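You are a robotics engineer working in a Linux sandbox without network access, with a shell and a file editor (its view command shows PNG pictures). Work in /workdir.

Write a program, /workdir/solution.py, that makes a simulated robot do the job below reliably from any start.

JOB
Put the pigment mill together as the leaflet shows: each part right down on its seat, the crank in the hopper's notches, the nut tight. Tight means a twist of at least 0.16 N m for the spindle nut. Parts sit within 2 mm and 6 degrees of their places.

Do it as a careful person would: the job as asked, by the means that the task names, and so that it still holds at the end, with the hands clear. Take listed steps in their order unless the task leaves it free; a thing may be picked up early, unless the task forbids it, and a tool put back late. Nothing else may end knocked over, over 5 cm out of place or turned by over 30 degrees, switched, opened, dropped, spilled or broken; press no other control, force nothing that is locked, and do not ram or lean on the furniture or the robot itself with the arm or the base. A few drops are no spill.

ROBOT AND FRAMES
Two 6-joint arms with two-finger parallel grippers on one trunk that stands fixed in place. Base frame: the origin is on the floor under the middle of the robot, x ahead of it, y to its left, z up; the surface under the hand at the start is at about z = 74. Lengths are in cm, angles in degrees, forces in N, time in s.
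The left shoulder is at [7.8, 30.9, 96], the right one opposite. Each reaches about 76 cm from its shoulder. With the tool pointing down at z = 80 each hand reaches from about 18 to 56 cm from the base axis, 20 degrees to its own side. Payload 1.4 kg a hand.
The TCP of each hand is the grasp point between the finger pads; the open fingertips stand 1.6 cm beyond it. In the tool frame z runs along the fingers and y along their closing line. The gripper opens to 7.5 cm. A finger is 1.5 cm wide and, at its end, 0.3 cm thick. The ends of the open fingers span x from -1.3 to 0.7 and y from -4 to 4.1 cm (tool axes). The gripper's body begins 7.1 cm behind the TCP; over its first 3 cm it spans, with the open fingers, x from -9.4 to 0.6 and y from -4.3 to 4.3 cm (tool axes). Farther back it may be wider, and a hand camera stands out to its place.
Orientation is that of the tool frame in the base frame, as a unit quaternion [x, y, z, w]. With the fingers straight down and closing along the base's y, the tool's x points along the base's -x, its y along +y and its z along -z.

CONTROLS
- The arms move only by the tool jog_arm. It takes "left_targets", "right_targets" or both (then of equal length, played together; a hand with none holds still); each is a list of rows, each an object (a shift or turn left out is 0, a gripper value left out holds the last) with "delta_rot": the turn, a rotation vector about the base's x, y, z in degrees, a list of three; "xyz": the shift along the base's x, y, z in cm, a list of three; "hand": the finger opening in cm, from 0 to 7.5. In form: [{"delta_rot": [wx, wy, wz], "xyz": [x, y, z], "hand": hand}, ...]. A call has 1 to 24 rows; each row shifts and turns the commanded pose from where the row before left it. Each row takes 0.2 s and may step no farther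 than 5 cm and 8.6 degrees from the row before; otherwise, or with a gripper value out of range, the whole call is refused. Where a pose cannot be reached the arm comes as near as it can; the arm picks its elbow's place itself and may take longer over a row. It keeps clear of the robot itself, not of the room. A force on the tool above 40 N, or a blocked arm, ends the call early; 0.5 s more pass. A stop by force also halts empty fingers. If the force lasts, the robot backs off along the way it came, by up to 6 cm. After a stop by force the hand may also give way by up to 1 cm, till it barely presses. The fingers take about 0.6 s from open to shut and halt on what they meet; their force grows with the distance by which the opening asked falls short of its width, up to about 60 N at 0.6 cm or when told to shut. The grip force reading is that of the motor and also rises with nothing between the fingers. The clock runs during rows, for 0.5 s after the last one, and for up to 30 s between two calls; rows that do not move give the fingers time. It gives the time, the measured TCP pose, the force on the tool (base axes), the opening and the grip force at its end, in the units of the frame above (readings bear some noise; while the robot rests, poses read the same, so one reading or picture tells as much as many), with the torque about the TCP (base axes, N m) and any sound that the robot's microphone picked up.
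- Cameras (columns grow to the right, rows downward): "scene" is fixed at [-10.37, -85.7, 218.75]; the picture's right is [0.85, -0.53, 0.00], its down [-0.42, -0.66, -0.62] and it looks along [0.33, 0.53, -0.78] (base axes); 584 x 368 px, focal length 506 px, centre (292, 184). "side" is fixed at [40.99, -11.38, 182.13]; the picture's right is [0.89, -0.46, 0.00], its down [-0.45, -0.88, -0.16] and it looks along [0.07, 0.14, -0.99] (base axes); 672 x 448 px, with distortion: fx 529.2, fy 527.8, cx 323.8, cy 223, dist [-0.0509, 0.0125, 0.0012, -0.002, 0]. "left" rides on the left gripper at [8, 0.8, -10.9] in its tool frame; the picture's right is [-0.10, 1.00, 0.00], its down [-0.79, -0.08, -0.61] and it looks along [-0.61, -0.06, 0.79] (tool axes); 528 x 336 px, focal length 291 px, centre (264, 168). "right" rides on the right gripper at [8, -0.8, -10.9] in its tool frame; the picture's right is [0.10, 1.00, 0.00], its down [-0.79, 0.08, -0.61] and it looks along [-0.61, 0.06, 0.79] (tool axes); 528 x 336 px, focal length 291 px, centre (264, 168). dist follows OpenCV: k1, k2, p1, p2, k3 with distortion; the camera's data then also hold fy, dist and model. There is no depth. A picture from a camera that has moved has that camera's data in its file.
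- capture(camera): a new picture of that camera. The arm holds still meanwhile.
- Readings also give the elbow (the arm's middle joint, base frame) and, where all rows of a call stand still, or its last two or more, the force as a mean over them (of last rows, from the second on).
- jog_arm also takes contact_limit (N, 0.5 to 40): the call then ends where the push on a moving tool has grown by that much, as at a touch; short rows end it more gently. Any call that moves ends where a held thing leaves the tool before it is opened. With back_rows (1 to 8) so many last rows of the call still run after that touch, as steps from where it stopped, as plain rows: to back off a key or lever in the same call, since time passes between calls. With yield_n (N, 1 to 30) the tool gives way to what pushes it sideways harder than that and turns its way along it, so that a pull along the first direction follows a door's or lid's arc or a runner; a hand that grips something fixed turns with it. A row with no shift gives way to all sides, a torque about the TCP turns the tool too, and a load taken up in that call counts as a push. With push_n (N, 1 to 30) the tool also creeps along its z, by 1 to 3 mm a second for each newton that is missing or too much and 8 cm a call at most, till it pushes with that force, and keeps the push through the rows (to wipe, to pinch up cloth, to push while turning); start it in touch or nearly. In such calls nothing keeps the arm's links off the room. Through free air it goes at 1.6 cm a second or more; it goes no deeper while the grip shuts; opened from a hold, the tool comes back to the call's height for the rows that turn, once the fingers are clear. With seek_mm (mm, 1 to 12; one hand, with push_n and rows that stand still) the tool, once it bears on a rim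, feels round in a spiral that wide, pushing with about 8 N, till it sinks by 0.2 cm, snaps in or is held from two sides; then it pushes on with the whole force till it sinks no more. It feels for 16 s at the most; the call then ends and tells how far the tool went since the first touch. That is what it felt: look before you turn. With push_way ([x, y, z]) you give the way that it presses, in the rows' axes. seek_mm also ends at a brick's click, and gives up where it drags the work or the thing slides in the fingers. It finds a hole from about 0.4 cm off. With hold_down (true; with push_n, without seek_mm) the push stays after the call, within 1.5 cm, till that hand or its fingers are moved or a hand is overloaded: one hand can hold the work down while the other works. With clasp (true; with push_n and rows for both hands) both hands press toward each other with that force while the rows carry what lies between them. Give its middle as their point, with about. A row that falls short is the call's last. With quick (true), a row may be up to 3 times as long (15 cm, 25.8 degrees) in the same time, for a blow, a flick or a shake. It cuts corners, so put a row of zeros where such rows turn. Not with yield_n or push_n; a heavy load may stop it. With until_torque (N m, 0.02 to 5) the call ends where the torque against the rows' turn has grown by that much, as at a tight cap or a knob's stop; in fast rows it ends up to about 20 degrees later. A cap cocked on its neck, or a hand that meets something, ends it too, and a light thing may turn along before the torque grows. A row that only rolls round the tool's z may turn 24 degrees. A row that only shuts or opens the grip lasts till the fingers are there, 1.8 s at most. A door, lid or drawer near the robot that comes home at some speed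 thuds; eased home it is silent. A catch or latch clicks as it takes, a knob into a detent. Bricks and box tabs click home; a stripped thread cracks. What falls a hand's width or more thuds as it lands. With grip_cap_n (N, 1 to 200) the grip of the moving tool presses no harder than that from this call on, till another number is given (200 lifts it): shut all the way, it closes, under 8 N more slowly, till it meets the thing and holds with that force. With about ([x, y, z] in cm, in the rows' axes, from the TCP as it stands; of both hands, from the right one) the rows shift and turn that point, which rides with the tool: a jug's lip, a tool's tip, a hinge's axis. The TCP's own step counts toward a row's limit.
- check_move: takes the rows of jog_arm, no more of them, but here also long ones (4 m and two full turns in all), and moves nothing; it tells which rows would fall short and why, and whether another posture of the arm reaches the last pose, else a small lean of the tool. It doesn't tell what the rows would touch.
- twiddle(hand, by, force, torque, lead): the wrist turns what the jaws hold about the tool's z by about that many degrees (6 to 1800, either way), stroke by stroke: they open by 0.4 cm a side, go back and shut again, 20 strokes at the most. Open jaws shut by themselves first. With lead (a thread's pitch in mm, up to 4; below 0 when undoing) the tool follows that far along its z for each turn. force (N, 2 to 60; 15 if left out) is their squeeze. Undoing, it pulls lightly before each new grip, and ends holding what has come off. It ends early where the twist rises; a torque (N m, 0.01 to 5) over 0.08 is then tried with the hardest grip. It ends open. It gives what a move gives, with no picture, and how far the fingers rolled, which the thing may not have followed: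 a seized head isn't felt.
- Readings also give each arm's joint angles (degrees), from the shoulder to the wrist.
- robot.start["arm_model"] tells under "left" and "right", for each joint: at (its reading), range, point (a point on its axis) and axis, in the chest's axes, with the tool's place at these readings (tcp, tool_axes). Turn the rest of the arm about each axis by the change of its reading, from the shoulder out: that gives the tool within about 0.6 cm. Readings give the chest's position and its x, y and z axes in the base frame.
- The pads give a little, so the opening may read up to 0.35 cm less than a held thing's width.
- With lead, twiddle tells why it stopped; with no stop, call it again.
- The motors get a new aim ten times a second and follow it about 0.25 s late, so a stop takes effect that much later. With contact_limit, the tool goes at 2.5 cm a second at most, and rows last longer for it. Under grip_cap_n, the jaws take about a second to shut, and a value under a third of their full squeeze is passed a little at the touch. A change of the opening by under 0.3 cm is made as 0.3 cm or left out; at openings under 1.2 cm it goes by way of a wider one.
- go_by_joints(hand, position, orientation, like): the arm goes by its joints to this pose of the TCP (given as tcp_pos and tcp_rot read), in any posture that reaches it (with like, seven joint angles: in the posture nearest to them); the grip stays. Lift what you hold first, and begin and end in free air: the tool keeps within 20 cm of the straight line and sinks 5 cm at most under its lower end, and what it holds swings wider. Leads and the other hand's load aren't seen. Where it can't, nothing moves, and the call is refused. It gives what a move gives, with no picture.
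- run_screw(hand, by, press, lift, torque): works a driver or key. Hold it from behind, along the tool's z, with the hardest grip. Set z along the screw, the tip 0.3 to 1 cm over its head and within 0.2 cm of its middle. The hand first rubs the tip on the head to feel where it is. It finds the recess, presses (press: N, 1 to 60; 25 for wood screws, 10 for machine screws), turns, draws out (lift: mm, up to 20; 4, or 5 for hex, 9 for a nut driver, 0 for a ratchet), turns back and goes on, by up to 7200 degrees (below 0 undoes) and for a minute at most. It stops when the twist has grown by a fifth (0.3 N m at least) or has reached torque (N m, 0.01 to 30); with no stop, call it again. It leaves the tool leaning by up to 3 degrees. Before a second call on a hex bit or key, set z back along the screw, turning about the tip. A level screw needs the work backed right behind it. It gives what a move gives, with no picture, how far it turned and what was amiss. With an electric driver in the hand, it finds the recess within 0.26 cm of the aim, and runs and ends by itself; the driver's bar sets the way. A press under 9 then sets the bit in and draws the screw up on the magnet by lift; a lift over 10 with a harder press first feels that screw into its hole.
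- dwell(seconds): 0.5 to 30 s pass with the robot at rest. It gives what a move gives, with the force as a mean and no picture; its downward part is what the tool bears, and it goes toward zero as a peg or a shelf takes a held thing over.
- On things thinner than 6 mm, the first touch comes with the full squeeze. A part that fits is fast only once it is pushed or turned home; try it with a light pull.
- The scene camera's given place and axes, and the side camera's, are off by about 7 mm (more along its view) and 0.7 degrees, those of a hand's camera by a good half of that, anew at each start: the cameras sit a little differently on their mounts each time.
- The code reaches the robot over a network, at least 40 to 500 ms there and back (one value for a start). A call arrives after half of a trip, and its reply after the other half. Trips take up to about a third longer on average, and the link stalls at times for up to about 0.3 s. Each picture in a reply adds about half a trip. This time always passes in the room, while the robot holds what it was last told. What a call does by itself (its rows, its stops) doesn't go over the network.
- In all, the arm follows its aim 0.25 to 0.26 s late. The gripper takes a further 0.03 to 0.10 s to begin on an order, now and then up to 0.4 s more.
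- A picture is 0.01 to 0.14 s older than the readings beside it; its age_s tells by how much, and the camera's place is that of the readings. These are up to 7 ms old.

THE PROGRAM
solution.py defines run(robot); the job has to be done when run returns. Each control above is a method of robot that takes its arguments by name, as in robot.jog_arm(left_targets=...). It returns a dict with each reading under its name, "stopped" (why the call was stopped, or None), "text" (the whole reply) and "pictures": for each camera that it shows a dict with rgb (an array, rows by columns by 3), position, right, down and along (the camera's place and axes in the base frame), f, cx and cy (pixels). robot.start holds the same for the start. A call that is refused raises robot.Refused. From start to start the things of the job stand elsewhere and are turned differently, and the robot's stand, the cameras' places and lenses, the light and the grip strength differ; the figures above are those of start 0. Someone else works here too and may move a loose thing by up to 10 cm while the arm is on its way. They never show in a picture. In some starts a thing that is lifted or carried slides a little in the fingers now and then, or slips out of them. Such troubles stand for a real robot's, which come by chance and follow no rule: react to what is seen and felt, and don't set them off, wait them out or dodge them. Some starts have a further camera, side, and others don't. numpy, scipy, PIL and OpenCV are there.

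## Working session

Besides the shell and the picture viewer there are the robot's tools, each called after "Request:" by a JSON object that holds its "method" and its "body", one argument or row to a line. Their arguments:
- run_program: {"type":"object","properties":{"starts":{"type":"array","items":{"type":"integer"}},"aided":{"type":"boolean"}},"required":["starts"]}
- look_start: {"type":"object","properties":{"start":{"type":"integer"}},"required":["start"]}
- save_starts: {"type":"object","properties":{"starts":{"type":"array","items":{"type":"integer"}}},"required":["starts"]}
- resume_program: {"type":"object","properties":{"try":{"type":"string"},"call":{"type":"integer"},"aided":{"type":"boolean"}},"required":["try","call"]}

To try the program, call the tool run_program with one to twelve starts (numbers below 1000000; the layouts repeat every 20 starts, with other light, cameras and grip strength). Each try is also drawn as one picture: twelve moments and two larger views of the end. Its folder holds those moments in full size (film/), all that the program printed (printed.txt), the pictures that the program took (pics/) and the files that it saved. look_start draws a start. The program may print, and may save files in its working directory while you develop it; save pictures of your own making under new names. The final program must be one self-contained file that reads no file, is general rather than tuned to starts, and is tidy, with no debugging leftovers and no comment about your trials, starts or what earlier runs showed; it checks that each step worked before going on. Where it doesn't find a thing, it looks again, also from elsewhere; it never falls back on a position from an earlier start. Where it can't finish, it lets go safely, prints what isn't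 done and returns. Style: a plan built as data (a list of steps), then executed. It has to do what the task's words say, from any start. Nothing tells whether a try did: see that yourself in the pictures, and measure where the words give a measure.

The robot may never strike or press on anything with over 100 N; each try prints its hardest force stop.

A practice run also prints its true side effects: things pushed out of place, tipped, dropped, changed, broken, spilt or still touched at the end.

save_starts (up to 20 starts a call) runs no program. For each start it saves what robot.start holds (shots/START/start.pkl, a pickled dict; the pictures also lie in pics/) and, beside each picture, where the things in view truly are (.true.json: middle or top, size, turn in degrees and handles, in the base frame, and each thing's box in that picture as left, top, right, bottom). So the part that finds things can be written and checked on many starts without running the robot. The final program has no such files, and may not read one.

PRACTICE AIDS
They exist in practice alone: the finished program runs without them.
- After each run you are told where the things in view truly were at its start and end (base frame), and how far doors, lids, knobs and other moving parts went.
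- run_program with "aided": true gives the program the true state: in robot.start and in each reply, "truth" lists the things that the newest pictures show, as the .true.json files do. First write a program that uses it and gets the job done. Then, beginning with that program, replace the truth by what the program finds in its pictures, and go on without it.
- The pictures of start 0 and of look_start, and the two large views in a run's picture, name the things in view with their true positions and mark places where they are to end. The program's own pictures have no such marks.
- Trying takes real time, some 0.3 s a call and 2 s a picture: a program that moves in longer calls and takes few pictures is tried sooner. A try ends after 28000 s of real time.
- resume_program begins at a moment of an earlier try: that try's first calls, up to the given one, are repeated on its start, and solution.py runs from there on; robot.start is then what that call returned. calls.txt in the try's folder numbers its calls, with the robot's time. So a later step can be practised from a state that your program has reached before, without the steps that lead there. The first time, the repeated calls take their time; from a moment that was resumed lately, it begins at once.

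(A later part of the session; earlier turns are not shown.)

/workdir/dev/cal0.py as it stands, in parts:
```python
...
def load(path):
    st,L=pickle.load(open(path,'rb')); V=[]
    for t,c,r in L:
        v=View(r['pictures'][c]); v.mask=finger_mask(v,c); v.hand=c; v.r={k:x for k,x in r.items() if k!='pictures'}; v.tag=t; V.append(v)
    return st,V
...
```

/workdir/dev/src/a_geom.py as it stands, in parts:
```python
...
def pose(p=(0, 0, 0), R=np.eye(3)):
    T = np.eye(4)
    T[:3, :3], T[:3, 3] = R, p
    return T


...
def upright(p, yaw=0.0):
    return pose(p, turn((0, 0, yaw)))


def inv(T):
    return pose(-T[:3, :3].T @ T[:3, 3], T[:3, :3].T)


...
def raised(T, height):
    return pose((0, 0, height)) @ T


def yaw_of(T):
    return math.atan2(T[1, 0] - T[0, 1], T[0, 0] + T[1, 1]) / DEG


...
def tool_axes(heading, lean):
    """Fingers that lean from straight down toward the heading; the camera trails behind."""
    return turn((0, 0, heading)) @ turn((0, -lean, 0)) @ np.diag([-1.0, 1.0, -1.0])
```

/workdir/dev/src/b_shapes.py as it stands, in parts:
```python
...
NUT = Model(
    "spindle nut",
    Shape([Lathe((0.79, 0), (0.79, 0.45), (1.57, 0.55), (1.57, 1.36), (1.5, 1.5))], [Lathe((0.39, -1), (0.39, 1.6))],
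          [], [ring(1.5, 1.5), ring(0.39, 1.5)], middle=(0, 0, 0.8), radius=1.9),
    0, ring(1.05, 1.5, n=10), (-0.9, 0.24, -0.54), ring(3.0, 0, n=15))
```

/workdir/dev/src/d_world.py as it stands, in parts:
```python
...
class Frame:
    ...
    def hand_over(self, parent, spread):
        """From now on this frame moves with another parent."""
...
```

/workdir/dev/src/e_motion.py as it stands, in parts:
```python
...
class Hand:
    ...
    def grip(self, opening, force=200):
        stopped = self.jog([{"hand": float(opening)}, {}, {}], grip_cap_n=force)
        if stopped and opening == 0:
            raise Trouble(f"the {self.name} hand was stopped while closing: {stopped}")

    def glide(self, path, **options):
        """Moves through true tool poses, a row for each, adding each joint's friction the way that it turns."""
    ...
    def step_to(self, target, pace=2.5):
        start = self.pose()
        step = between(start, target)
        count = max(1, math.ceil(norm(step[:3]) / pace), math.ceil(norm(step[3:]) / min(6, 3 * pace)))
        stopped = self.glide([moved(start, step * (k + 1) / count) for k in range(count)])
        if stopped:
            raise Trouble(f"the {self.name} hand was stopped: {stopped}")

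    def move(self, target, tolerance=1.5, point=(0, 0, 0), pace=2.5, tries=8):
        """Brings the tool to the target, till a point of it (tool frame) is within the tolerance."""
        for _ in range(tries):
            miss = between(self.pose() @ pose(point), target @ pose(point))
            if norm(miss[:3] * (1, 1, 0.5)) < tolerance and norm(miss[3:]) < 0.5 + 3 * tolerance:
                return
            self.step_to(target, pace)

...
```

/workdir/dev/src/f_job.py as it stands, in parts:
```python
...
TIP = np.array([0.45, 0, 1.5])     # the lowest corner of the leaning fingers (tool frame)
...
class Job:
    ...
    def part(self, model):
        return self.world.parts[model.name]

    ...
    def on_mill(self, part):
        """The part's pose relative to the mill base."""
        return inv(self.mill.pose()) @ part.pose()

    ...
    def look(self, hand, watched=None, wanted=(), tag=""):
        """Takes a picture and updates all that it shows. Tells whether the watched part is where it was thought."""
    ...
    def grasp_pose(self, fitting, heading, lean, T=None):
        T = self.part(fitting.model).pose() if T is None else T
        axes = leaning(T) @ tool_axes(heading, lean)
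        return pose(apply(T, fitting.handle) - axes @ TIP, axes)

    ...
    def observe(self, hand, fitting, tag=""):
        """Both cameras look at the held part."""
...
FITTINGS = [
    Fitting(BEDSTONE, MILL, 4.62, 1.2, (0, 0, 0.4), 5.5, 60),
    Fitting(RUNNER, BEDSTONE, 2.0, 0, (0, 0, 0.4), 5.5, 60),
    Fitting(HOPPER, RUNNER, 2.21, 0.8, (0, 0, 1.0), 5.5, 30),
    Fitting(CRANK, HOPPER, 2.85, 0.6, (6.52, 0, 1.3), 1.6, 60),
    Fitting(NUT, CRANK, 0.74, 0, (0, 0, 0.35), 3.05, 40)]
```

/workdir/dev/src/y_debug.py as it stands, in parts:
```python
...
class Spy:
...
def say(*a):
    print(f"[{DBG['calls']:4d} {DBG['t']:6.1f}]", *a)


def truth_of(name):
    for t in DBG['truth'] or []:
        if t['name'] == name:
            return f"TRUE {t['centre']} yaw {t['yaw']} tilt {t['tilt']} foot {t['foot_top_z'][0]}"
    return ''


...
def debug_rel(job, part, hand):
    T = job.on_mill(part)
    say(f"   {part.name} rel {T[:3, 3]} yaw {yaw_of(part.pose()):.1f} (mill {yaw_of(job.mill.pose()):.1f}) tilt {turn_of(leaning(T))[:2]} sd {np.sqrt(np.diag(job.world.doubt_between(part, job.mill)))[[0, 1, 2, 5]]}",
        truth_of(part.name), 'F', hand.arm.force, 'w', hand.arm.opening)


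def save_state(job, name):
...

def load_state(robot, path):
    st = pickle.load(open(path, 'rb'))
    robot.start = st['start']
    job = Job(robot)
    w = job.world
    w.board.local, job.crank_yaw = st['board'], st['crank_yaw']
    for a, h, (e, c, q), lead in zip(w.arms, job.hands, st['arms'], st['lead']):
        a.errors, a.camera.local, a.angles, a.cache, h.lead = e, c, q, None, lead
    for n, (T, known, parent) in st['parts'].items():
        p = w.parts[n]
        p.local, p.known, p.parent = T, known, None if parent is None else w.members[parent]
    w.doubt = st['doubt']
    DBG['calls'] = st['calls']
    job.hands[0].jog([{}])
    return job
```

Request:
{"method": "run_program", "body": {
  "starts": [0,1],
  "aided": true
}}

```text
start 0: the program ran to its end; ended at 313 s after 335 calls; force stops 0; side effects: quern nut is still touched; picture: runs/009_start0/film.png
truly, at the start (base frame, cm): bedstone middle [52.0, 15.0, 76.3], turned -70.0 degrees; runner stone middle [52.0, -18.5, 76.8], turned -55.0 degrees; copper hopper middle [52.8, 25.5, 77.0], turned -30.0 degrees; crank middle [59.8, -29.0, 78.1], turned -90.0 degrees; spindle nut middle [51.4, -29.0, 76.0], turned -90.0 degrees; mill base middle [54.4, -2.0, 82.3], turned -90.0 degrees; kit board middle [57.8, -2.0, 75.0], turned -90.0 degrees
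truly, at the end (base frame, cm): bedstone middle [54.5, -2.0, 80.9], turned -92.0 degrees; runner stone middle [54.5, -2.0, 83.4], turned -83.0 degrees; copper hopper middle [54.5, -2.1, 85.8], turned -83.0 degrees; crank middle [54.4, -2.5, 88.9], turned -84.0 degrees; spindle nut middle [54.4, -2.0, 89.3], turned -60.0 degrees; mill base middle [54.4, -2.0, 82.3], turned -90.0 degrees; kit board middle [57.8, -2.0, 75.0], turned -90.0 degrees; leaflet middle [81.6, 8.8, 87.3], turned -89.0 degrees
4] TRUE [54.4, -2.5, 89.8] yaw -85.0 tilt 1 foot 87.7 F [ 0.3  0.3 -0.7] w 1.65
[ 289  271.1]     sink 12.22 behind 0.01 [0.   0.06] [-0.9 -1.2  1. ]
[ 290  271.9]     sink 12.12 behind 0.23 [0.18 0.16] [ 0.4 -2.8  7.5]
[ 291  272.7]     sink 12.05 behind 0.46 [0.39 0.18] [-1.  -1.9  7.1]
[ 292  273.5]     sink 11.94 behind 0.57 [0.49 0.23] [-2.8 -4.3  9. ]
[ 293  273.5] 82 right seat mill 0.66 beds 0.47 runn 0.53 copp 0.50 cran 0.71
[ 294  273.5] 83 left seat mill 0.60 beds 0.45 runn 0.49 copp 0.50 spin 0.47 cran 0.64
[ 294  273.5]    crank rel [ 0.06 -0.02 11.68] yaw -81.7 (mill 2.6) tilt [0.08 4.51] sd [0.14 0.07 0.06 0.58] TRUE [54.7, -2.5, 89.0] yaw -83.0 tilt 6 foot 86.7 F [-2.8 -4.3  9. ] w 1.67
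[ 299  280.8] 84 right done mill 0.64 beds 0.37 runn 0.58 copp 0.50 cran 0.66
[ 300  280.8] 85 left done mill 0.63 beds 0.45 runn 0.52 copp 0.51 spin 0.51 cran 0.67
[ 300  280.8]    crank rel [-0.04  0.06 11.64] yaw -82.2 (mill 2.6) tilt [-0.1  -0.41] sd [0.02 0.02 0.02 0.54] TRUE [54.4, -2.5, 88.9] yaw -84.0 tilt 0 foot 86.9 F [-0.9 -1.2 -0.9] w 7.5
[ 300  280.8] SAVED cran
[ 304  287.0] 86 right approach spin 0.66
[ 308  290.0] 87 right approach spin 0.68
[ 313  293.4] 88 right approach spin 0.68
[ 318  298.8] 89 right lifted spin 0.67
[ 322  304.9] 90 right over mill 0.62 runn 0.27? copp 0.51 cran 0.65 spin 0.63
[ 323  304.9] 91 left over mill 0.52 beds 0.49 runn 0.56 copp 0.50 cran 0.64 spin 0.46
[ 323  304.9]    spindle nut rel [ 0.1  -0.1  15.69] yaw 29.5 (mill 2.6) tilt [-1.29  0.92] sd [0.03 0.03 0.02 8.13] TRUE [54.5, -2.1, 91.8] yaw -60.0 tilt 2 foot 90.9 F [-5.4 -3.5 -2.7] w 3.1
[ 328  308.9] 92 right aim mill 0.64 runn 0.54 copp 0.49 cran 0.64 spin 0.65
[ 329  308.9] 93 left aim mill 0.54 beds 0.46 runn 0.55 copp 0.51 cran 0.62 spin 0.45
[ 329  308.9]    spindle nut rel [ 0.02  0.06 14.46] yaw 29.0 (mill 2.6) tilt [ 0.65 -0.7 ] sd [0.02 0.02 0.02 8.13] TRUE [54.4, -2.0, 90.5] yaw -60.0 tilt 2 foot 89.7 F [-1.6  0.  -2.3] w 3.1
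[ 332  312.0]     sink 13.25 behind 0.0 [-0.07 -0.02] [-4.9 -2.9 -1.4]
[ 333  312.8]     sink 13.08 behind 0.0 [-0.01 -0.01] [-5.5 -3.4  1.8]
[ 334  312.8] 94 right in mill 0.66 beds 0.22? runn 0.69 copp 0.51 cran 0.65 spin 0.67
[ 335  312.8] 95 left in mill 0.52 beds 0.49 runn 0.55 copp 0.51 cran 0.62 spin 0.40
[ 335  312.8]    spindle nut rel [ 0.05  0.01 13.21] yaw 29.5 (mill 2.6) tilt [0.06 0.36] sd [0.02 0.02 0.02 8.14] TRUE [54.4, -2.0, 89.3] yaw -60.0 tilt 0 foot 88.5 F [-5.5 -3.4  1.8] w 3.1
[ 335  312.8] SAVED nut

start 1: the program ran to its end; ended at 311 s after 355 calls; force stops 0; side effects: quern nut is still touched; picture: runs/009_start1/film.png
truly, at the start (base frame, cm): bedstone middle [52.0, 15.0, 76.3], turned -70.0 degrees; runner stone middle [52.0, -18.5, 76.8], turned -55.0 degrees; copper hopper middle [52.8, 25.5, 77.0], turned -30.0 degrees; crank middle [59.8, -29.0, 78.1], turned -90.0 degrees; spindle nut middle [51.4, -29.0, 76.0], turned -90.0 degrees
truly, at the end (base frame, cm): bedstone middle [54.5, -2.0, 80.9], turned -92.0 degrees; runner stone middle [54.5, -2.0, 83.4], turned 2.0 degrees; copper hopper middle [54.5, -2.1, 85.8], turned -88.0 degrees; crank middle [54.5, -2.4, 88.9], turned -87.0 degrees; spindle nut middle [54.5, -2.0, 89.3], turned -60.0 degrees; mill base middle [54.5, -2.0, 82.3], turned -90.0 degrees; kit board middle [57.8, -2.0, 75.0], turned -90.0 degrees; leaflet middle [83.2, -6.3, 87.3], turned -96.0 degrees
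ill 0.73 beds 0.53 runn 0.56 copp 0.52 cran 0.69
[ 306  267.4] 83 left seat mill 0.60 beds 0.45 runn 0.56 copp 0.52 spin 0.55 cran 0.70
[ 306  267.4]    crank rel [ 0.14  0.13 11.63] yaw -89.2 (mill -0.3) tilt [ 0.85 -0.78] sd [0.02 0.02 0.01 0.58] TRUE [54.6, -2.5, 88.9] yaw -88.0 tilt 1 foot 86.8 F [-4.6 -4.7 12.3] w 1.67
[ 311  273.8] 84 right done mill 0.71 beds 0.54 runn 0.58 copp 0.46 cran 0.73
[ 312  273.8] 85 left done mill 0.58 beds 0.44 runn 0.56 copp 0.56 spin 0.57 cran 0.72
[ 312  273.8]    crank rel [ 0.12  0.13 11.62] yaw -88.6 (mill -0.3) tilt [ 0.1  -1.11] sd [0.02 0.02 0.02 0.58] TRUE [54.5, -2.4, 88.9] yaw -87.0 tilt 0 foot 86.9 F [ 1.1  0.6 -0.8] w 7.5
[ 312  273.8] SAVED cran
[ 316  279.7] 86 right approach mill 0.58 spin 0.66
[ 320  282.5] 87 right approach spin 0.70
[ 325  285.9] 88 right approach spin 0.69
[ 329  290.1] 89 right lifted mill 0.49 spin 0.70
[ 332  295.3] 90 right over mill 0.57 runn 0.35? copp 0.56 cran 0.70 spin 0.73
[ 333  295.3] 91 left over mill 0.60 beds 0.47 runn 0.66 copp 0.53 cran 0.67 spin 0.58
[ 333  295.3]    spindle nut rel [-0.11 -0.03 15.7 ] yaw 30.7 (mill -0.3) tilt [0.45 0.05] sd [ 0.03  0.26  0.07 10.55] TRUE [54.4, -2.3, 91.7] yaw -60.0 tilt 1 foot 91.0 F [-4.8 -2.1 -2.2] w 3.11
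[ 344  303.9] 92 right aim mill 0.65 runn 0.50 copp 0.50 cran 0.66 spin 0.74
[ 345  303.9] 93 left aim mill 0.59 beds 0.41 runn 0.64 copp 0.54 cran 0.67 spin 0.44
[ 345  303.9]    spindle nut rel [ 0.23 -0.14 14.63] yaw 30.8 (mill -0.3) tilt [-0.44  0.31] sd [ 0.03  0.02  0.02 10.56] TRUE [54.7, -2.2, 90.7] yaw -60.0 tilt 1 foot 89.9 F [-3.9 -3.3 -1.6] w 3.11
[ 348  306.4] 94 right aim mill 0.60 runn 0.61 copp 0.54 cran 0.69 spin 0.73
[ 349  306.4] 95 left aim mill 0.58 beds 0.39 runn 0.66 copp 0.55 cran 0.67 spin 0.42
[ 349  306.4]    spindle nut rel [-0.04 -0.   14.46] yaw 30.4 (mill -0.3) tilt [ 0.05 -0.07] sd [ 0.03  0.02  0.02 10.56] TRUE [54.4, -2.0, 90.5] yaw -60.0 tilt 0 foot 89.8 F [-1.9 -1.8 -1.1] w 3.11
[ 352  309.4]     sink 13.6 behind 0.0 [ 0.13 -0.1 ] [0.2 1.4 0.8]
[ 353  310.2]     sink 13.13 behind 0.0 [ 0.08 -0.09] [-1.7 -1.1  4.2]
[ 354  310.2] 96 right in mill 0.62 runn 0.60 copp 0.51 cran 0.65 spin 0.73
[ 355  310.2] 97 left in mill 0.58 beds 0.46 runn 0.68 copp 0.54 cran 0.66 spin 0.47
[ 355  310.2]    spindle nut rel [ 0.05  0.06 13.22] yaw 30.9 (mill -0.3) tilt [ 0.45 -0.06] sd [ 0.02  0.02  0.02 10.56] TRUE [54.5, -2.0, 89.3] yaw -60.0 tilt 0 foot 88.5 F [-1.7 -1.1  4.2] w 3.11
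[ 355  310.2] SAVED nut
```

```bash
ls /workdir/runs
```

```text
002_start7
003_start0
004_start0
005_start1
005_start2
006_start0
006_start1
006_start2
006_start3
007_start1
008_start0
009_start0
009_start1
```

```bash
cd /workdir/runs/009_start0; grep -v -E "^\[.*\] [0-9]+ (left|right) (aim|in|over|ready|done|lifted)" printed.txt | cut -c1-200
```

```text
[   2    3.6] 0 left find mill 0.54? beds 0.74? runn 0.77? copp 0.38? cran 0.16? spin 0.19?
[   4   11.8] 1 right find mill 0.63 beds 0.79 runn 0.72 cran 0.75?
[   6   16.9] 2 left find mill 0.63 beds 0.80 copp 0.35?
[   8   20.1] 3 right find mill 0.67 runn 0.65 cran 0.76 spin 0.48?
[  10   22.4] 4 left find mill 0.61 beds 0.77 runn 0.76 cran 0.56 spin 0.60 copp 0.46?
[  12   26.4] 5 right watch mill 0.70 beds 0.81 copp 0.73
[  16   32.1] 6 left approach mill 0.64 copp 0.52 beds 0.73
[  20   35.1] 7 left approach mill 0.65 copp 0.61 beds 0.63
[  23   37.0] 8 left approach mill 0.60 copp 0.59 cran 0.30? beds 0.62
   STOPPED stopped in row 8 (left hand): the held thing left the tool; the commanded pose is now the measured one
   SOUND heard: thud
bedstone: the left hand was stopped: stopped in row 8 (left hand): the held thing left the tool; the commanded pose is now the measured one
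   STOPPED stopped in row 1 (left hand): the held thing left the tool; the commanded pose is now the measured one
[  34   49.9] 10 left find mill 0.65 runn 0.76 copp 0.54 cran 0.60 spin 0.62 beds 0.76?
[  38   55.4] 11 left approach mill 0.66 runn 0.76 copp 0.51 cran 0.67 beds 0.74
[  42   58.5] 12 left approach mill 0.63 runn 0.67 copp 0.46 cran 0.55 beds 0.63
[  48   62.9] 13 left approach mill 0.55 runn 0.67 copp 0.46 cran 0.47 beds 0.63
[  57   72.2]    bedstone rel [-0.38 -0.15 15.88] yaw 1.5 (mill 2.9) tilt [1.08 0.28] sd [0.06 0.1  0.04 6.98] TRUE [54.1, -2.1, 92.1] yaw -90.0 tilt 1 foot 91.0 F [-4.7  3.9 -1.2] w 5.48
[  65   77.7]    bedstone rel [ 0.26 -0.04 14.48] yaw 7.0 (mill 2.8) tilt [-0.81 -0.22] sd [0.03 0.03 0.02 3.74] TRUE [54.6, -2.1, 90.7] yaw -89.0 tilt 1 foot 89.7 F [-1.4  0.8 -2.9] w 5.46
[  68   81.1]     sink 13.02 behind 0.0 [-0.27  0.18] [ 1.5 -0.9 -1.2]
[  70   81.1]    bedstone rel [-0.11  0.32 13.1 ] yaw 1.2 (mill 2.7) tilt [0.65 0.16] sd [0.02 0.03 0.02 2.66] TRUE [54.3, -1.7, 89.4] yaw -94.0 tilt 1 foot 88.3 F [ 1.5 -0.9 -1.2] w 5.46
[  71   83.1]     sink 11.68 behind 0.04 [0.08 0.31] [0.1 0.1 0.6]
[  72   84.3]     sink 10.18 behind 0.0 [0.1  0.11] [0.7 1.4 0.2]
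[  73   85.6]     sink 8.65 behind 0.0 [0.17 0.06] [-0.8 -0.1  0.1]
[  74   86.8]     sink 7.1 behind 0.0 [0.19 0.01] [ 0.2 -0.3  1.9]
[  75   87.8]     sink 6.03 behind 0.0 [ 0.14 -0.02] [-0.1  0.4  0.5]
[  77   87.8]    bedstone rel [0.28 0.03 6.04] yaw 0.8 (mill 2.7) tilt [ 0.03 -0.9 ] sd [0.02 0.02 0.02 2.24] TRUE [54.7, -2.0, 82.3] yaw -94.0 tilt 1 foot 81.3 F [-0.1  0.4  0.5] w 5.46
[  82   92.6]     sink 5.52 behind 0.0 [-0.02  0.03] [-2.1  0.6  1.4]
[  83   93.6]     sink 5.04 behind 0.0 [-0.01  0.01] [-1.6  0.7  1.5]
[  84   94.4]     sink 4.61 behind 0.0 [-0.05 -0.04] [0.  0.3 3.4]
[  85   95.2]     sink 4.48 behind 0.19 [-0.03 -0.03] [-2.   2.2  7.7]
[  86   96.0]     sink 4.37 behind 0.38 [-0.06 -0.05] [-3.4  3.9 13.7]
[  87   96.8]     sink 4.31 behind 0.53 [-0.06 -0.06] [-4.7  4.8 17.9]
[  88   96.8] 23 left seat mill 0.58 runn 0.73 cran 0.66 spin 0.49 beds 0.45
[  89   96.8] 24 right seat mill 0.54 copp 0.49 beds 0.66
[  89   96.8]    bedstone rel [-0.07 -0.17  4.79] yaw 8.6 (mill 2.7) tilt [ 1.12 -0.6 ] sd [0.1  0.1  0.1  4.83] TRUE [54.4, -2.0, 80.9] yaw -92.0 tilt 0 foot 79.9 F [-4.7  4.8 17.9] w 5.46
[  95  103.0]    bedstone rel [ 0.02 -0.01  4.61] yaw 10.3 (mill 2.7) tilt [-0.2  -0.33] sd [0.02 0.02 0.02 1.98] TRUE [54.4, -2.0, 80.9] yaw -92.0 tilt 0 foot 79.9 F [-1.2  0.8 -1.6] w 7.46
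[  95  103.0] SAVED beds
[  98  106.8] 27 left watch mill 0.61 beds 0.64 runn 0.64 cran 0.52 spin 0.50
[ 102  111.3] 28 right approach mill 0.71 beds 0.53 copp 0.70 cran 0.67 runn 0.74
[ 106  114.3] 29 right approach mill 0.67 beds 0.33? copp 0.63 cran 0.67 runn 0.67
[ 113  119.6] 30 right approach mill 0.66 beds 0.43 copp 0.71 cran 0.62 spin 0.48 runn 0.67
[ 121  128.2]    runner stone rel [-0.82  0.45 15.8 ] yaw -78.0 (mill 2.7) tilt [-1.27 -3.88] sd [0.1  0.05 0.04 6.55] TRUE [53.6, -1.9, 92.5] yaw -81.0 tilt 4 foot 90.7 F [-5.5 -3.9 -2.9] w 5.43
[ 128  133.0]    runner stone rel [ 0.17  0.   14.25] yaw -82.9 (mill 2.7) tilt [ 1.27 -0.06] sd [0.11 0.06 0.04 7.06] TRUE [54.6, -2.2, 91.0] yaw -84.0 tilt 1 foot 89.4 F [ 6.2  2.6 -1.2] w 5.43
[ 140  141.7]    runner stone rel [-0.   -0.03 14.57] yaw -82.0 (mill 2.7) tilt [-1.08 -0.62] sd [0.1  0.05 0.04 7.06] TRUE [54.5, -2.3, 91.3] yaw -83.0 tilt 0 foot 89.8 F [-2.2 -0.8 -4.2] w 5.43
[ 143  144.8]     sink 13.23 behind 0.0 [-0.08  0.06] [ 0.3 -0.2  0.7]
[ 144  145.6]     sink 12.92 behind 0.0 [-0.1   0.06] [ 0.3 -0.2  0.5]
[ 146  145.6]    runner stone rel [ 0.02 -0.02 12.92] yaw -81.0 (mill 2.6) tilt [0.87 0.64] sd [0.02 0.02 0.02 0.85] TRUE [54.4, -2.1, 89.7] yaw -82.0 tilt 1 foot 88.1 F [ 0.3 -0.2  0.5] w 5.43
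[ 147  147.7]     sink 11.22 behind 0.0 [0.03 0.  ] [0.9 0.  1.1]
[ 148  148.9]     sink 9.52 behind 0.0 [-0.    0.06] [0.4 0.  1.1]
[ 149  150.1]     sink 7.7 behind 0.0 [-0.04  0.13] [-3.1 -2.4 -0.5]
[ 150  151.0]     sink 6.74 behind 0.0 [-0.08  0.12] [-0.2 -0.6  1.2]
[ 152  151.0]    runner stone rel [-0.05  0.    6.75] yaw -81.3 (mill 2.6) tilt [0.84 1.07] sd [0.02 0.02 0.02 0.77] TRUE [54.4, -2.0, 83.5] yaw -82.0 tilt 1 foot 81.9 F [-0.2 -0.6  1.2] w 5.43
[ 153  152.7]     sink 6.55 behind 0.11 [0.09 0.  ] [-8.1 -4.3  7.2]
[ 154  153.4]     sink 6.42 behind 0.29 [ 0.11 -0.05] [-6.7 -1.1 14.1]
[ 155  154.2]     sink 6.34 behind 0.52 [ 0.13 -0.07] [-7.6 -2.  18.3]
[ 156  154.2] 42 right seat mill 0.68 beds 0.42 runn 0.68
[ 157  154.2] 43 left seat mill 0.43 beds 0.42 spin 0.36 runn 0.62
[ 157  154.2]    runner stone rel [0.1  0.04 6.6 ] yaw -81.3 (mill 2.6) tilt [0.49 0.24] sd [0.02 0.02 0.02 0.79] TRUE [54.5, -2.0, 83.4] yaw -82.0 tilt 1 foot 81.9 F [-7.6 -2.  18.3] w 5.43
[ 163  160.2]    runner stone rel [0.1  0.01 6.61] yaw -80.2 (mill 2.6) tilt [-0.05 -0.41] sd [0.02 0.02 0.02 0.86] TRUE [54.5, -2.0, 83.4] yaw -82.0 tilt 0 foot 81.9 F [ 0.5 -0.6 -1.7] w 7.5
[ 163  160.2] SAVED runn
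[ 166  164.5] 46 right watch mill 0.67 beds 0.51 runn 0.72 copp 0.74
[ 170  170.7] 47 left approach copp 0.57
[ 175  174.4] 48 left approach copp 0.66
[ 177  175.8] 49 left approach copp 0.64
[ 184  185.0]    copper hopper rel [-0.38 -0.09 16.06] yaw -78.4 (mill 2.6) tilt [ 1.15 -0.22] sd [0.07 0.07 0.03 0.86] TRUE [54.1, -2.0, 93.0] yaw -81.0 tilt 1 foot 91.2 F [-6.   3.4 -2.6] w 5.68
[ 192  190.7]    copper hopper rel [ 0.22  0.32 14.33] yaw -80.3 (mill 2.6) tilt [-0.04  0.3 ] sd [0.08 0.08 0.03 0.86] TRUE [54.6, -1.8, 91.3] yaw -83.0 tilt 1 foot 89.6 F [ 5.9 -3.   0.2] w 5.68
[ 198  194.9]    copper hopper rel [-0.07  0.01 14.65] yaw -80.5 (mill 2.6) tilt [ 0.3  -0.12] sd [0.08 0.08 0.03 0.84] TRUE [54.3, -2.0, 91.6] yaw -83.0 tilt 1 foot 89.9 F [-4.2  2.5 -2.2] w 5.68
[ 201  198.2]     sink 13.41 behind 0.25 [0.12 0.06] [ 1.2 -0.5  0.6]
[ 203  198.2]    copper hopper rel [ 0.2   0.09 13.28] yaw -80.0 (mill 2.6) tilt [-0.84 -0.51] sd [0.07 0.07 0.03 0.84] TRUE [54.5, -2.0, 90.3] yaw -82.0 tilt 1 foot 88.5 F [ 1.2 -0.5  0.6] w 5.68
[ 204  200.3]     sink 11.85 behind 0.03 [0.32 0.11] [-0.4  1.2  0.6]
[ 205  201.4]     sink 10.2 behind 0.0 [0.39 0.09] [-0.2  0.1  1.6]
[ 206  202.2]     sink 9.53 behind 0.0 [0.33 0.18] [ 0.2 -1.1  0.7]
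[ 208  202.2]    copper hopper rel [ 0.38 -0.06  9.64] yaw -79.1 (mill 2.6) tilt [-1.52 -1.86] sd [0.07 0.07 0.05 0.87] TRUE [54.7, -2.1, 86.7] yaw -82.0 tilt 2 foot 84.9 F [ 0.2 -1.1  0.7] w 5.68
[ 212  206.3]     sink 9.46 behind 0.0 [-0.11  0.07] [-1.4  1.4  0.9]
[ 213  207.1]     sink 9.32 behind 0.17 [0.09 0.  ] [ 1.  -0.7  1.2]
[ 214  207.8]     sink 8.78 behind 0.0 [ 0.03 -0.05] [-5.2  3.4  0.6]
[ 215  208.6]     sink 8.64 behind 0.17 [ 0.21 -0.11] [-1.5  0.4 10.7]
[ 216  209.4]     sink 8.53 behind 0.36 [ 0.22 -0.11] [-3.2  1.8 14.5]
[ 217  210.2]     sink 8.45 behind 0.49 [ 0.22 -0.14] [-9.3  5.3 13.9]
[ 218  211.0]     sink 8.39 behind 0.55 [ 0.21 -0.16] [-7.5  5.9 16.8]
[ 219  211.0] 61 left seat mill 0.70 beds 0.57 runn 0.61 cran 0.66 spin 0.60 copp 0.55
[ 220  211.0] 62 right seat mill 0.55 beds 0.50 runn 0.45 copp 0.61
[ 220  211.0]    copper hopper rel [0.28 0.3  8.67] yaw -80.4 (mill 2.7) tilt [2.11 0.82] sd [0.14 0.12 0.07 0.93] TRUE [54.6, -2.1, 85.8] yaw -83.0 tilt 0 foot 84.1 F [-7.5  5.9 16.8] w 5.68
[ 226  216.8]    copper hopper rel [ 0.1  -0.02  8.76] yaw -82.1 (mill 2.7) tilt [0.57 0.44] sd [0.02 0.02 0.02 0.6 ] TRUE [54.6, -2.1, 85.8] yaw -83.0 tilt 0 foot 84.1 F [ 0.6 -1.3 -0.8] w 7.48
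[ 226  216.8] SAVED copp
[ 229  220.1] 65 left watch mill 0.61 beds 0.55 runn 0.63 copp 0.58 cran 0.50 spin 0.47
[ 233  225.9] 66 right approach cran 0.79
[ 235  227.2] 67 right approach cran 0.72
[ 244  234.3] 68 right approach spin 0.54 cran 0.73
[ 253  244.4]    crank rel [ 0.09  0.07 15.87] yaw -83.5 (mill 2.6) tilt [-2.81  1.61] sd [0.03 0.02 0.02 0.56] TRUE [54.6, -2.5, 93.1] yaw -86.0 tilt 5 foot 90.6 F [-5.5 -2.6 -2.6] w 1.65
[ 265  253.5]    crank rel [-0.19 -0.09 14.27] yaw -82.1 (mill 2.6) tilt [0.4  0.39] sd [0.02 0.02 0.02 0.55] TRUE [54.3, -2.7, 91.5] yaw -84.0 tilt 1 foot 89.5 F [ 1.7  0.7 -0.6] w 1.65
[ 277  262.5]    crank rel [-0.05 -0.12 14.4 ] yaw -81.9 (mill 2.6) tilt [-0.17  0.01] sd [0.14 0.06 0.05 0.58] TRUE [54.5, -2.8, 91.6] yaw -84.0 tilt 1 foot 89.6 F [-2.3 -1.1 -2.6] w 1.65
[ 280  264.1]    crank rel [ 0.06 -0.22 14.36] yaw -82.5 (mill 2.6) tilt [-0.33  0.06] sd [0.02 0.02 0.02 0.54] TRUE [54.5, -2.8, 91.7] yaw -85.0 tilt 1 foot 89.5 F [-3.5 -0.9 -3.4] w 1.65
[ 283  267.5]     sink 13.2 behind 0.0 [-0.03  0.13] [-0.8  0.2  0.3]
[ 285  267.5]    crank rel [ 0.    0.03 13.26] yaw -82.8 (mill 2.6) tilt [ 0.07 -0.27] sd [0.02 0.02 0.02 0.54] TRUE [54.5, -2.5, 90.5] yaw -85.0 tilt 1 foot 88.5 F [-0.8  0.2  0.3] w 1.65
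[ 286  269.4]     sink 12.5 behind 0.0 [-0.02  0.04] [ 0.3  0.3 -0.7]
[ 288  269.4]    crank rel [-0.01  0.05 12.51] yaw -82.8 (mill 2.6) tilt [ 0.1 -0.3] sd [0.02 0.02 0.01 0.54] TRUE [54.4, -2.5, 89.8] yaw -85.0 tilt 1 foot 87.7 F [ 0.3  0.3 -0.7] w 1.65
[ 289  271.1]     sink 12.22 behind 0.01 [0.   0.06] [-0.9 -1.2  1. ]
[ 290  271.9]     sink 12.12 behind 0.23 [0.18 0.16] [ 0.4 -2.8  7.5]
[ 291  272.7]     sink 12.05 behind 0.46 [0.39 0.18] [-1.  -1.9  7.1]
[ 292  273.5]     sink 11.94 behind 0.57 [0.49 0.23] [-2.8 -4.3  9. ]
[ 293  273.5] 82 right seat mill 0.66 beds 0.47 runn 0.53 copp 0.50 cran 0.71
[ 294  273.5] 83 left seat mill 0.60 beds 0.45 runn 0.49 copp 0.50 spin 0.47 cran 0.64
[ 294  273.5]    crank rel [ 0.06 -0.02 11.68] yaw -81.7 (mill 2.6) tilt [0.08 4.51] sd [0.14 0.07 0.06 0.58] TRUE [54.7, -2.5, 89.0] yaw -83.0 tilt 6 foot 86.7 F [-2.8 -4.3  9. ] w 1.67
[ 300  280.8]    crank rel [-0.04  0.06 11.64] yaw -82.2 (mill 2.6) tilt [-0.1  -0.41] sd [0.02 0.02 0.02 0.54] TRUE [54.4, -2.5, 88.9] yaw -84.0 tilt 0 foot 86.9 F [-0.9 -1.2 -0.9] w 7.5
[ 300  280.8] SAVED cran
[ 304  287.0] 86 right approach spin 0.66
[ 308  290.0] 87 right approach spin 0.68
[ 313  293.4] 88 right approach spin 0.68
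[ 323  304.9]    spindle nut rel [ 0.1  -0.1  15.69] yaw 29.5 (mill 2.6) tilt [-1.29  0.92] sd [0.03 0.03 0.02 8.13] TRUE [54.5, -2.1, 91.8] yaw -60.0 tilt 2 foot 90.9 F [-5.4 -3.5 -2.7] w 3.1
[ 329  308.9]    spindle nut rel [ 0.02  0.06 14.46] yaw 29.0 (mill 2.6) tilt [ 0.65 -0.7 ] sd [0.02 0.02 0.02 8.13] TRUE [54.4, -2.0, 90.5] yaw -60.0 tilt 2 foot 89.7 F [-1.6  0.  -2.3] w 3.1
[ 332  312.0]     sink 13.25 behind 0.0 [-0.07 -0.02] [-4.9 -2.9 -1.4]
[ 333  312.8]     sink 13.08 behind 0.0 [-0.01 -0.01] [-5.5 -3.4  1.8]
[ 335  312.8]    spindle nut rel [ 0.05  0.01 13.21] yaw 29.5 (mill 2.6) tilt [0.06 0.36] sd [0.02 0.02 0.02 8.14] TRUE [54.4, -2.0, 89.3] yaw -60.0 tilt 0 foot 88.5 F [-5.5 -3.4  1.8] w 3.1
[ 335  312.8] SAVED nut
```

View /workdir/runs/009_start0/film.png

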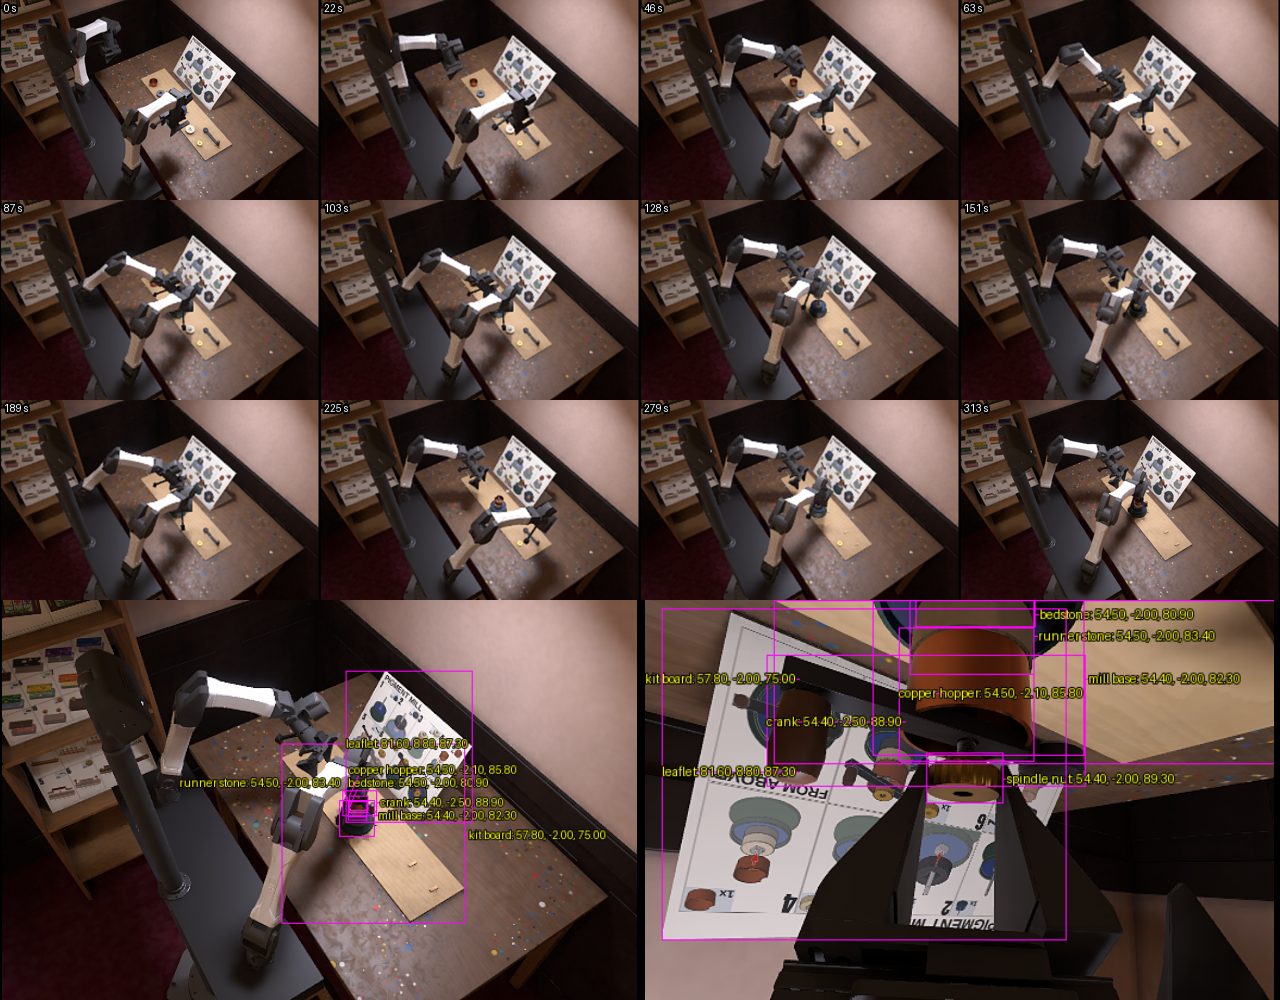

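```bash
cd /workdir/dev; tail -3 ../runs/009_start0/calls.txt | cut -c1-200; cat > emb.py <<'EOF'
import sys,pickle,base64,zlib,numpy as np
st=pickle.load(open(sys.argv[1],'rb'))
s=st['start']; s['pictures']={k:{**v} for k,v in s['pictures'].items() if k in('left','right')}
for v in s['pictures'].values(): v['rgb']=np.zeros_like(v['rgb'])
open('/workdir/dev/src/y_state.py','w').write("import base64, zlib\nSTATE = zlib.decompress(base64.b64decode(%r))\n"%base64.b64encode(zlib.compress(pickle.dumps(st))).decode())
EOF
python3 emb.py ../runs/009_start0/state_nut.pkl; sed -i "s/st = pickle.load(open(path, 'rb'))/st = pickle.loads(STATE)/; s/def load_state(robot, path)/def load_state(robot)/" src/y_debug.py
cat > src/z_exp.py <<'EOF'

def run(robot):
    job = load_state(Spy(robot))
    L, R = job.hands
    f = FITTINGS[4]; nut = job.part(NUT); mill = job.mill
    def rep(tag):
        say(tag, 'hd', round(yaw_of(R.pose() @ inv(pose(R=tool_axes(0, 40)))), 1), 'nut', job.on_mill(nut)[:3, 3], 'F', R.arm.force, 'T', R.arm.torque, 'w', R.arm.opening)
    def G(hd, z):
        return job.grasp_pose(f, hd, 40, mill.pose() @ upright((0, 0, z)))
    for i in range(2):
        R.step_to(raised(R.pose(), -0.15)); rep('push')
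    job.observe(R, f, 'pushed')
    hd = yaw_of(R.pose() @ inv(pose(R=tool_axes(0, 40))))
    z = job.on_mill(nut)[2, 3]
    for k in range(8):
        T0 = R.pose(); M = mill.pose()
        while hd > -5:
            R.glide([M @ upright((0, 0, 0), -a) @ inv(M) @ R.pose() for a in (5, 10, 15, 20)]); hd -= 20; rep('  turn')
        nut.hand_over(mill, (0.05, 0.05, 0.3, 1, 1, 1))
        R.grip(4.6)
        hd0, hd = hd, 68
        R.glide([G(a, z) for a in np.linspace(hd0, hd, 15)[1:]])
        job.look(L, nut, tag='open'); job.look(R, nut, tag='open'); debug_rel(job, nut, R); print('      ', truth_of('crank'), truth_of('mill base'))
        z = job.on_mill(nut)[2, 3]
        R.move(G(hd, z), 0.1, TIP, tries=4); rep('at')
        R.grip(0, 15); nut.hand_over(R.arm, (0.05, 0.05, 0.05, 1, 1, 1)); rep('shut')
        R.step_to(raised(R.pose(), -0.15)); rep('push')
    save_state(job, 'nut8')
EOF
./mk.sh a_geom.py b_shapes.py c_vision.py d_world.py e_motion.py f_job.py y_debug.py y_state.py z_exp.py
```

```text
333 312.8 s jog_arm
334 312.9 s capture
335 313.3 s capture
1290 solution.py
```

Request:
{"method": "resume_program", "body": {
  "try": "009_start0",
  "call": 335,
  "aided": true
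}}

```text
start 0: the program ran to its end; ended at 454 s after 114 calls; force stops 0; side effects: quern nut is still touched; picture: runs/010_start0/film.png
truly, at the start (base frame, cm): bedstone middle [52.0, 15.0, 76.3], turned -70.0 degrees; runner stone middle [52.0, -18.5, 76.8], turned -55.0 degrees; copper hopper middle [52.8, 25.5, 77.0], turned -30.0 degrees; crank middle [59.8, -29.0, 78.1], turned -90.0 degrees; spindle nut middle [51.4, -29.0, 76.0], turned -90.0 degrees; mill base middle [54.4, -2.0, 82.3], turned -90.0 degrees; kit board middle [57.8, -2.0, 75.0], turned -90.0 degrees
truly, at the end (base frame, cm): bedstone middle [54.5, -2.0, 80.9], turned -92.0 degrees; runner stone middle [54.5, -2.0, 83.4], turned -82.0 degrees; copper hopper middle [54.5, -2.1, 85.8], turned -82.0 degrees; crank middle [54.5, -2.5, 88.9], turned -82.0 degrees; spindle nut middle [54.5, -2.0, 89.1], turned 73.0 degrees; mill base middle [54.5, -2.0, 82.3], turned -90.0 degrees; kit board middle [57.8, -2.0, 75.0], turned -90.0 degrees; leaflet middle [81.6, 8.8, 87.3], turned -89.0 degrees
t [ 0.01 -0.01 13.1 ] F [-5.7 -1.4  0.1] T [ 0.07 -0.08  0.07] w 3.1
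[ 421  418.6] push hd 67.6 nut [ 0.01 -0.01 13.  ] F [2.9 1.8 5.1] T [-0.12  0.02  0.02] w 3.1
[ 422  420.0]   turn hd 49.0 nut [ 0.06  0.08 13.11] F [4.7 2.3 1.5] T [-0.09  0.    0.1 ] w 3.08
[ 423  421.4]   turn hd 29.1 nut [ 0.07  0.1  13.16] F [-1.8 -0.7 -3.1] T [-0.05 -0.03  0.04] w 3.08
[ 424  422.8]   turn hd 8.7 nut [ 0.06 -0.   13.09] F [-5.9 -4.7  0.4] T [ 0.06 -0.02  0.07] w 3.08
[ 425  424.2]   turn hd -10.4 nut [ 0.   -0.23 13.06] F [-6.6 -4.9  0.3] T [0.01 0.02 0.1 ] w 3.08
[ 428  429.0] 14 left open mill 0.54 beds 0.51 runn 0.52 copp 0.52 cran 0.50 spin 0.51
[ 429  429.0] 15 right open mill 0.61 beds 0.22? runn 0.58 copp 0.51 cran 0.56 spin 0.64
[ 429  429.0]    spindle nut rel [ 0.07  0.04 13.08] yaw -125.2 (mill 2.5) tilt [-0.26 -0.48] sd [0.03 0.02 0.01 9.24] TRUE [54.5, -2.0, 89.1] yaw 152.0 tilt 0 foot 88.4 F [-6.1 -1.6 -1.2] w 4.58
       TRUE [54.5, -2.5, 88.9] yaw -82.0 tilt 0 foot 86.9 TRUE [54.5, -2.0, 82.3] yaw -90.0 tilt 0 foot 75.3
[ 433  433.0] at hd 68.0 nut [ 0.07  0.04 13.08] F [ 4.5  1.7 -0.1] T [0.   0.03 0.09] w 4.58
[ 434  435.2] shut hd 67.9 nut [ 0.07  0.04 13.08] F [-0.6 -0.6  0. ] T [ 0.12 -0.04  0.06] w 3.12
[ 435  436.0] push hd 67.9 nut [ 0.02  0.08 13.06] F [6.2 1.2 2.1] T [0.04 0.15 0.06] w 3.12
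[ 436  437.4]   turn hd 48.9 nut [ 0.06  0.17 13.11] F [ 2.5 -0.2  2.7] T [-0.07 -0.07  0.08] w 3.12
[ 437  438.9]   turn hd 28.7 nut [ 0.07  0.07 13.15] F [-1.2  0.  -0.3] T [0.06 0.01 0.08] w 3.12
[ 438  440.2]   turn hd 8.5 nut [ 0.02 -0.05 13.11] F [-7.1 -5.8  0. ] T [0.1  0.02 0.09] w 3.12
[ 439  441.6]   turn hd -10.5 nut [-0.02 -0.24 13.12] F [-5.9 -5.4 -0.8] T [0.   0.06 0.09] w 3.12
[ 442  446.4] 16 left open mill 0.52 beds 0.49 runn 0.49 copp 0.51 cran 0.39 spin 0.44
[ 443  446.4] 17 right open mill 0.60 runn 0.62 copp 0.50 cran 0.50 spin 0.57
[ 443  446.4]    spindle nut rel [ 0.09  0.09 13.03] yaw 156.1 (mill 2.5) tilt [-0.29 -0.21] sd [0.02 0.03 0.02 9.36] TRUE [54.5, -2.0, 89.1] yaw 73.0 tilt 0 foot 88.3 F [-6.9 -2.3 -1.1] w 4.62
       TRUE [54.5, -2.5, 88.9] yaw -82.0 tilt 0 foot 86.9 TRUE [54.5, -2.0, 82.3] yaw -90.0 tilt 0 foot 75.3
[ 447  450.6] at hd 68.1 nut [ 0.09  0.09 13.03] F [6.3 2.1 0.3] T [ 0.07  0.03 -0.01] w 4.62
[ 448  452.8] shut hd 68.0 nut [ 0.09  0.09 13.03] F [-3.2  0.1 -0.5] T [0.1  0.   0.04] w 3.15
[ 449  453.6] push hd 68.1 nut [ 0.09  0.11 13.06] F [7.3 2.4 0. ] T [0.   0.26 0.03] w 3.15
[ 449  453.6] SAVED nut8
```

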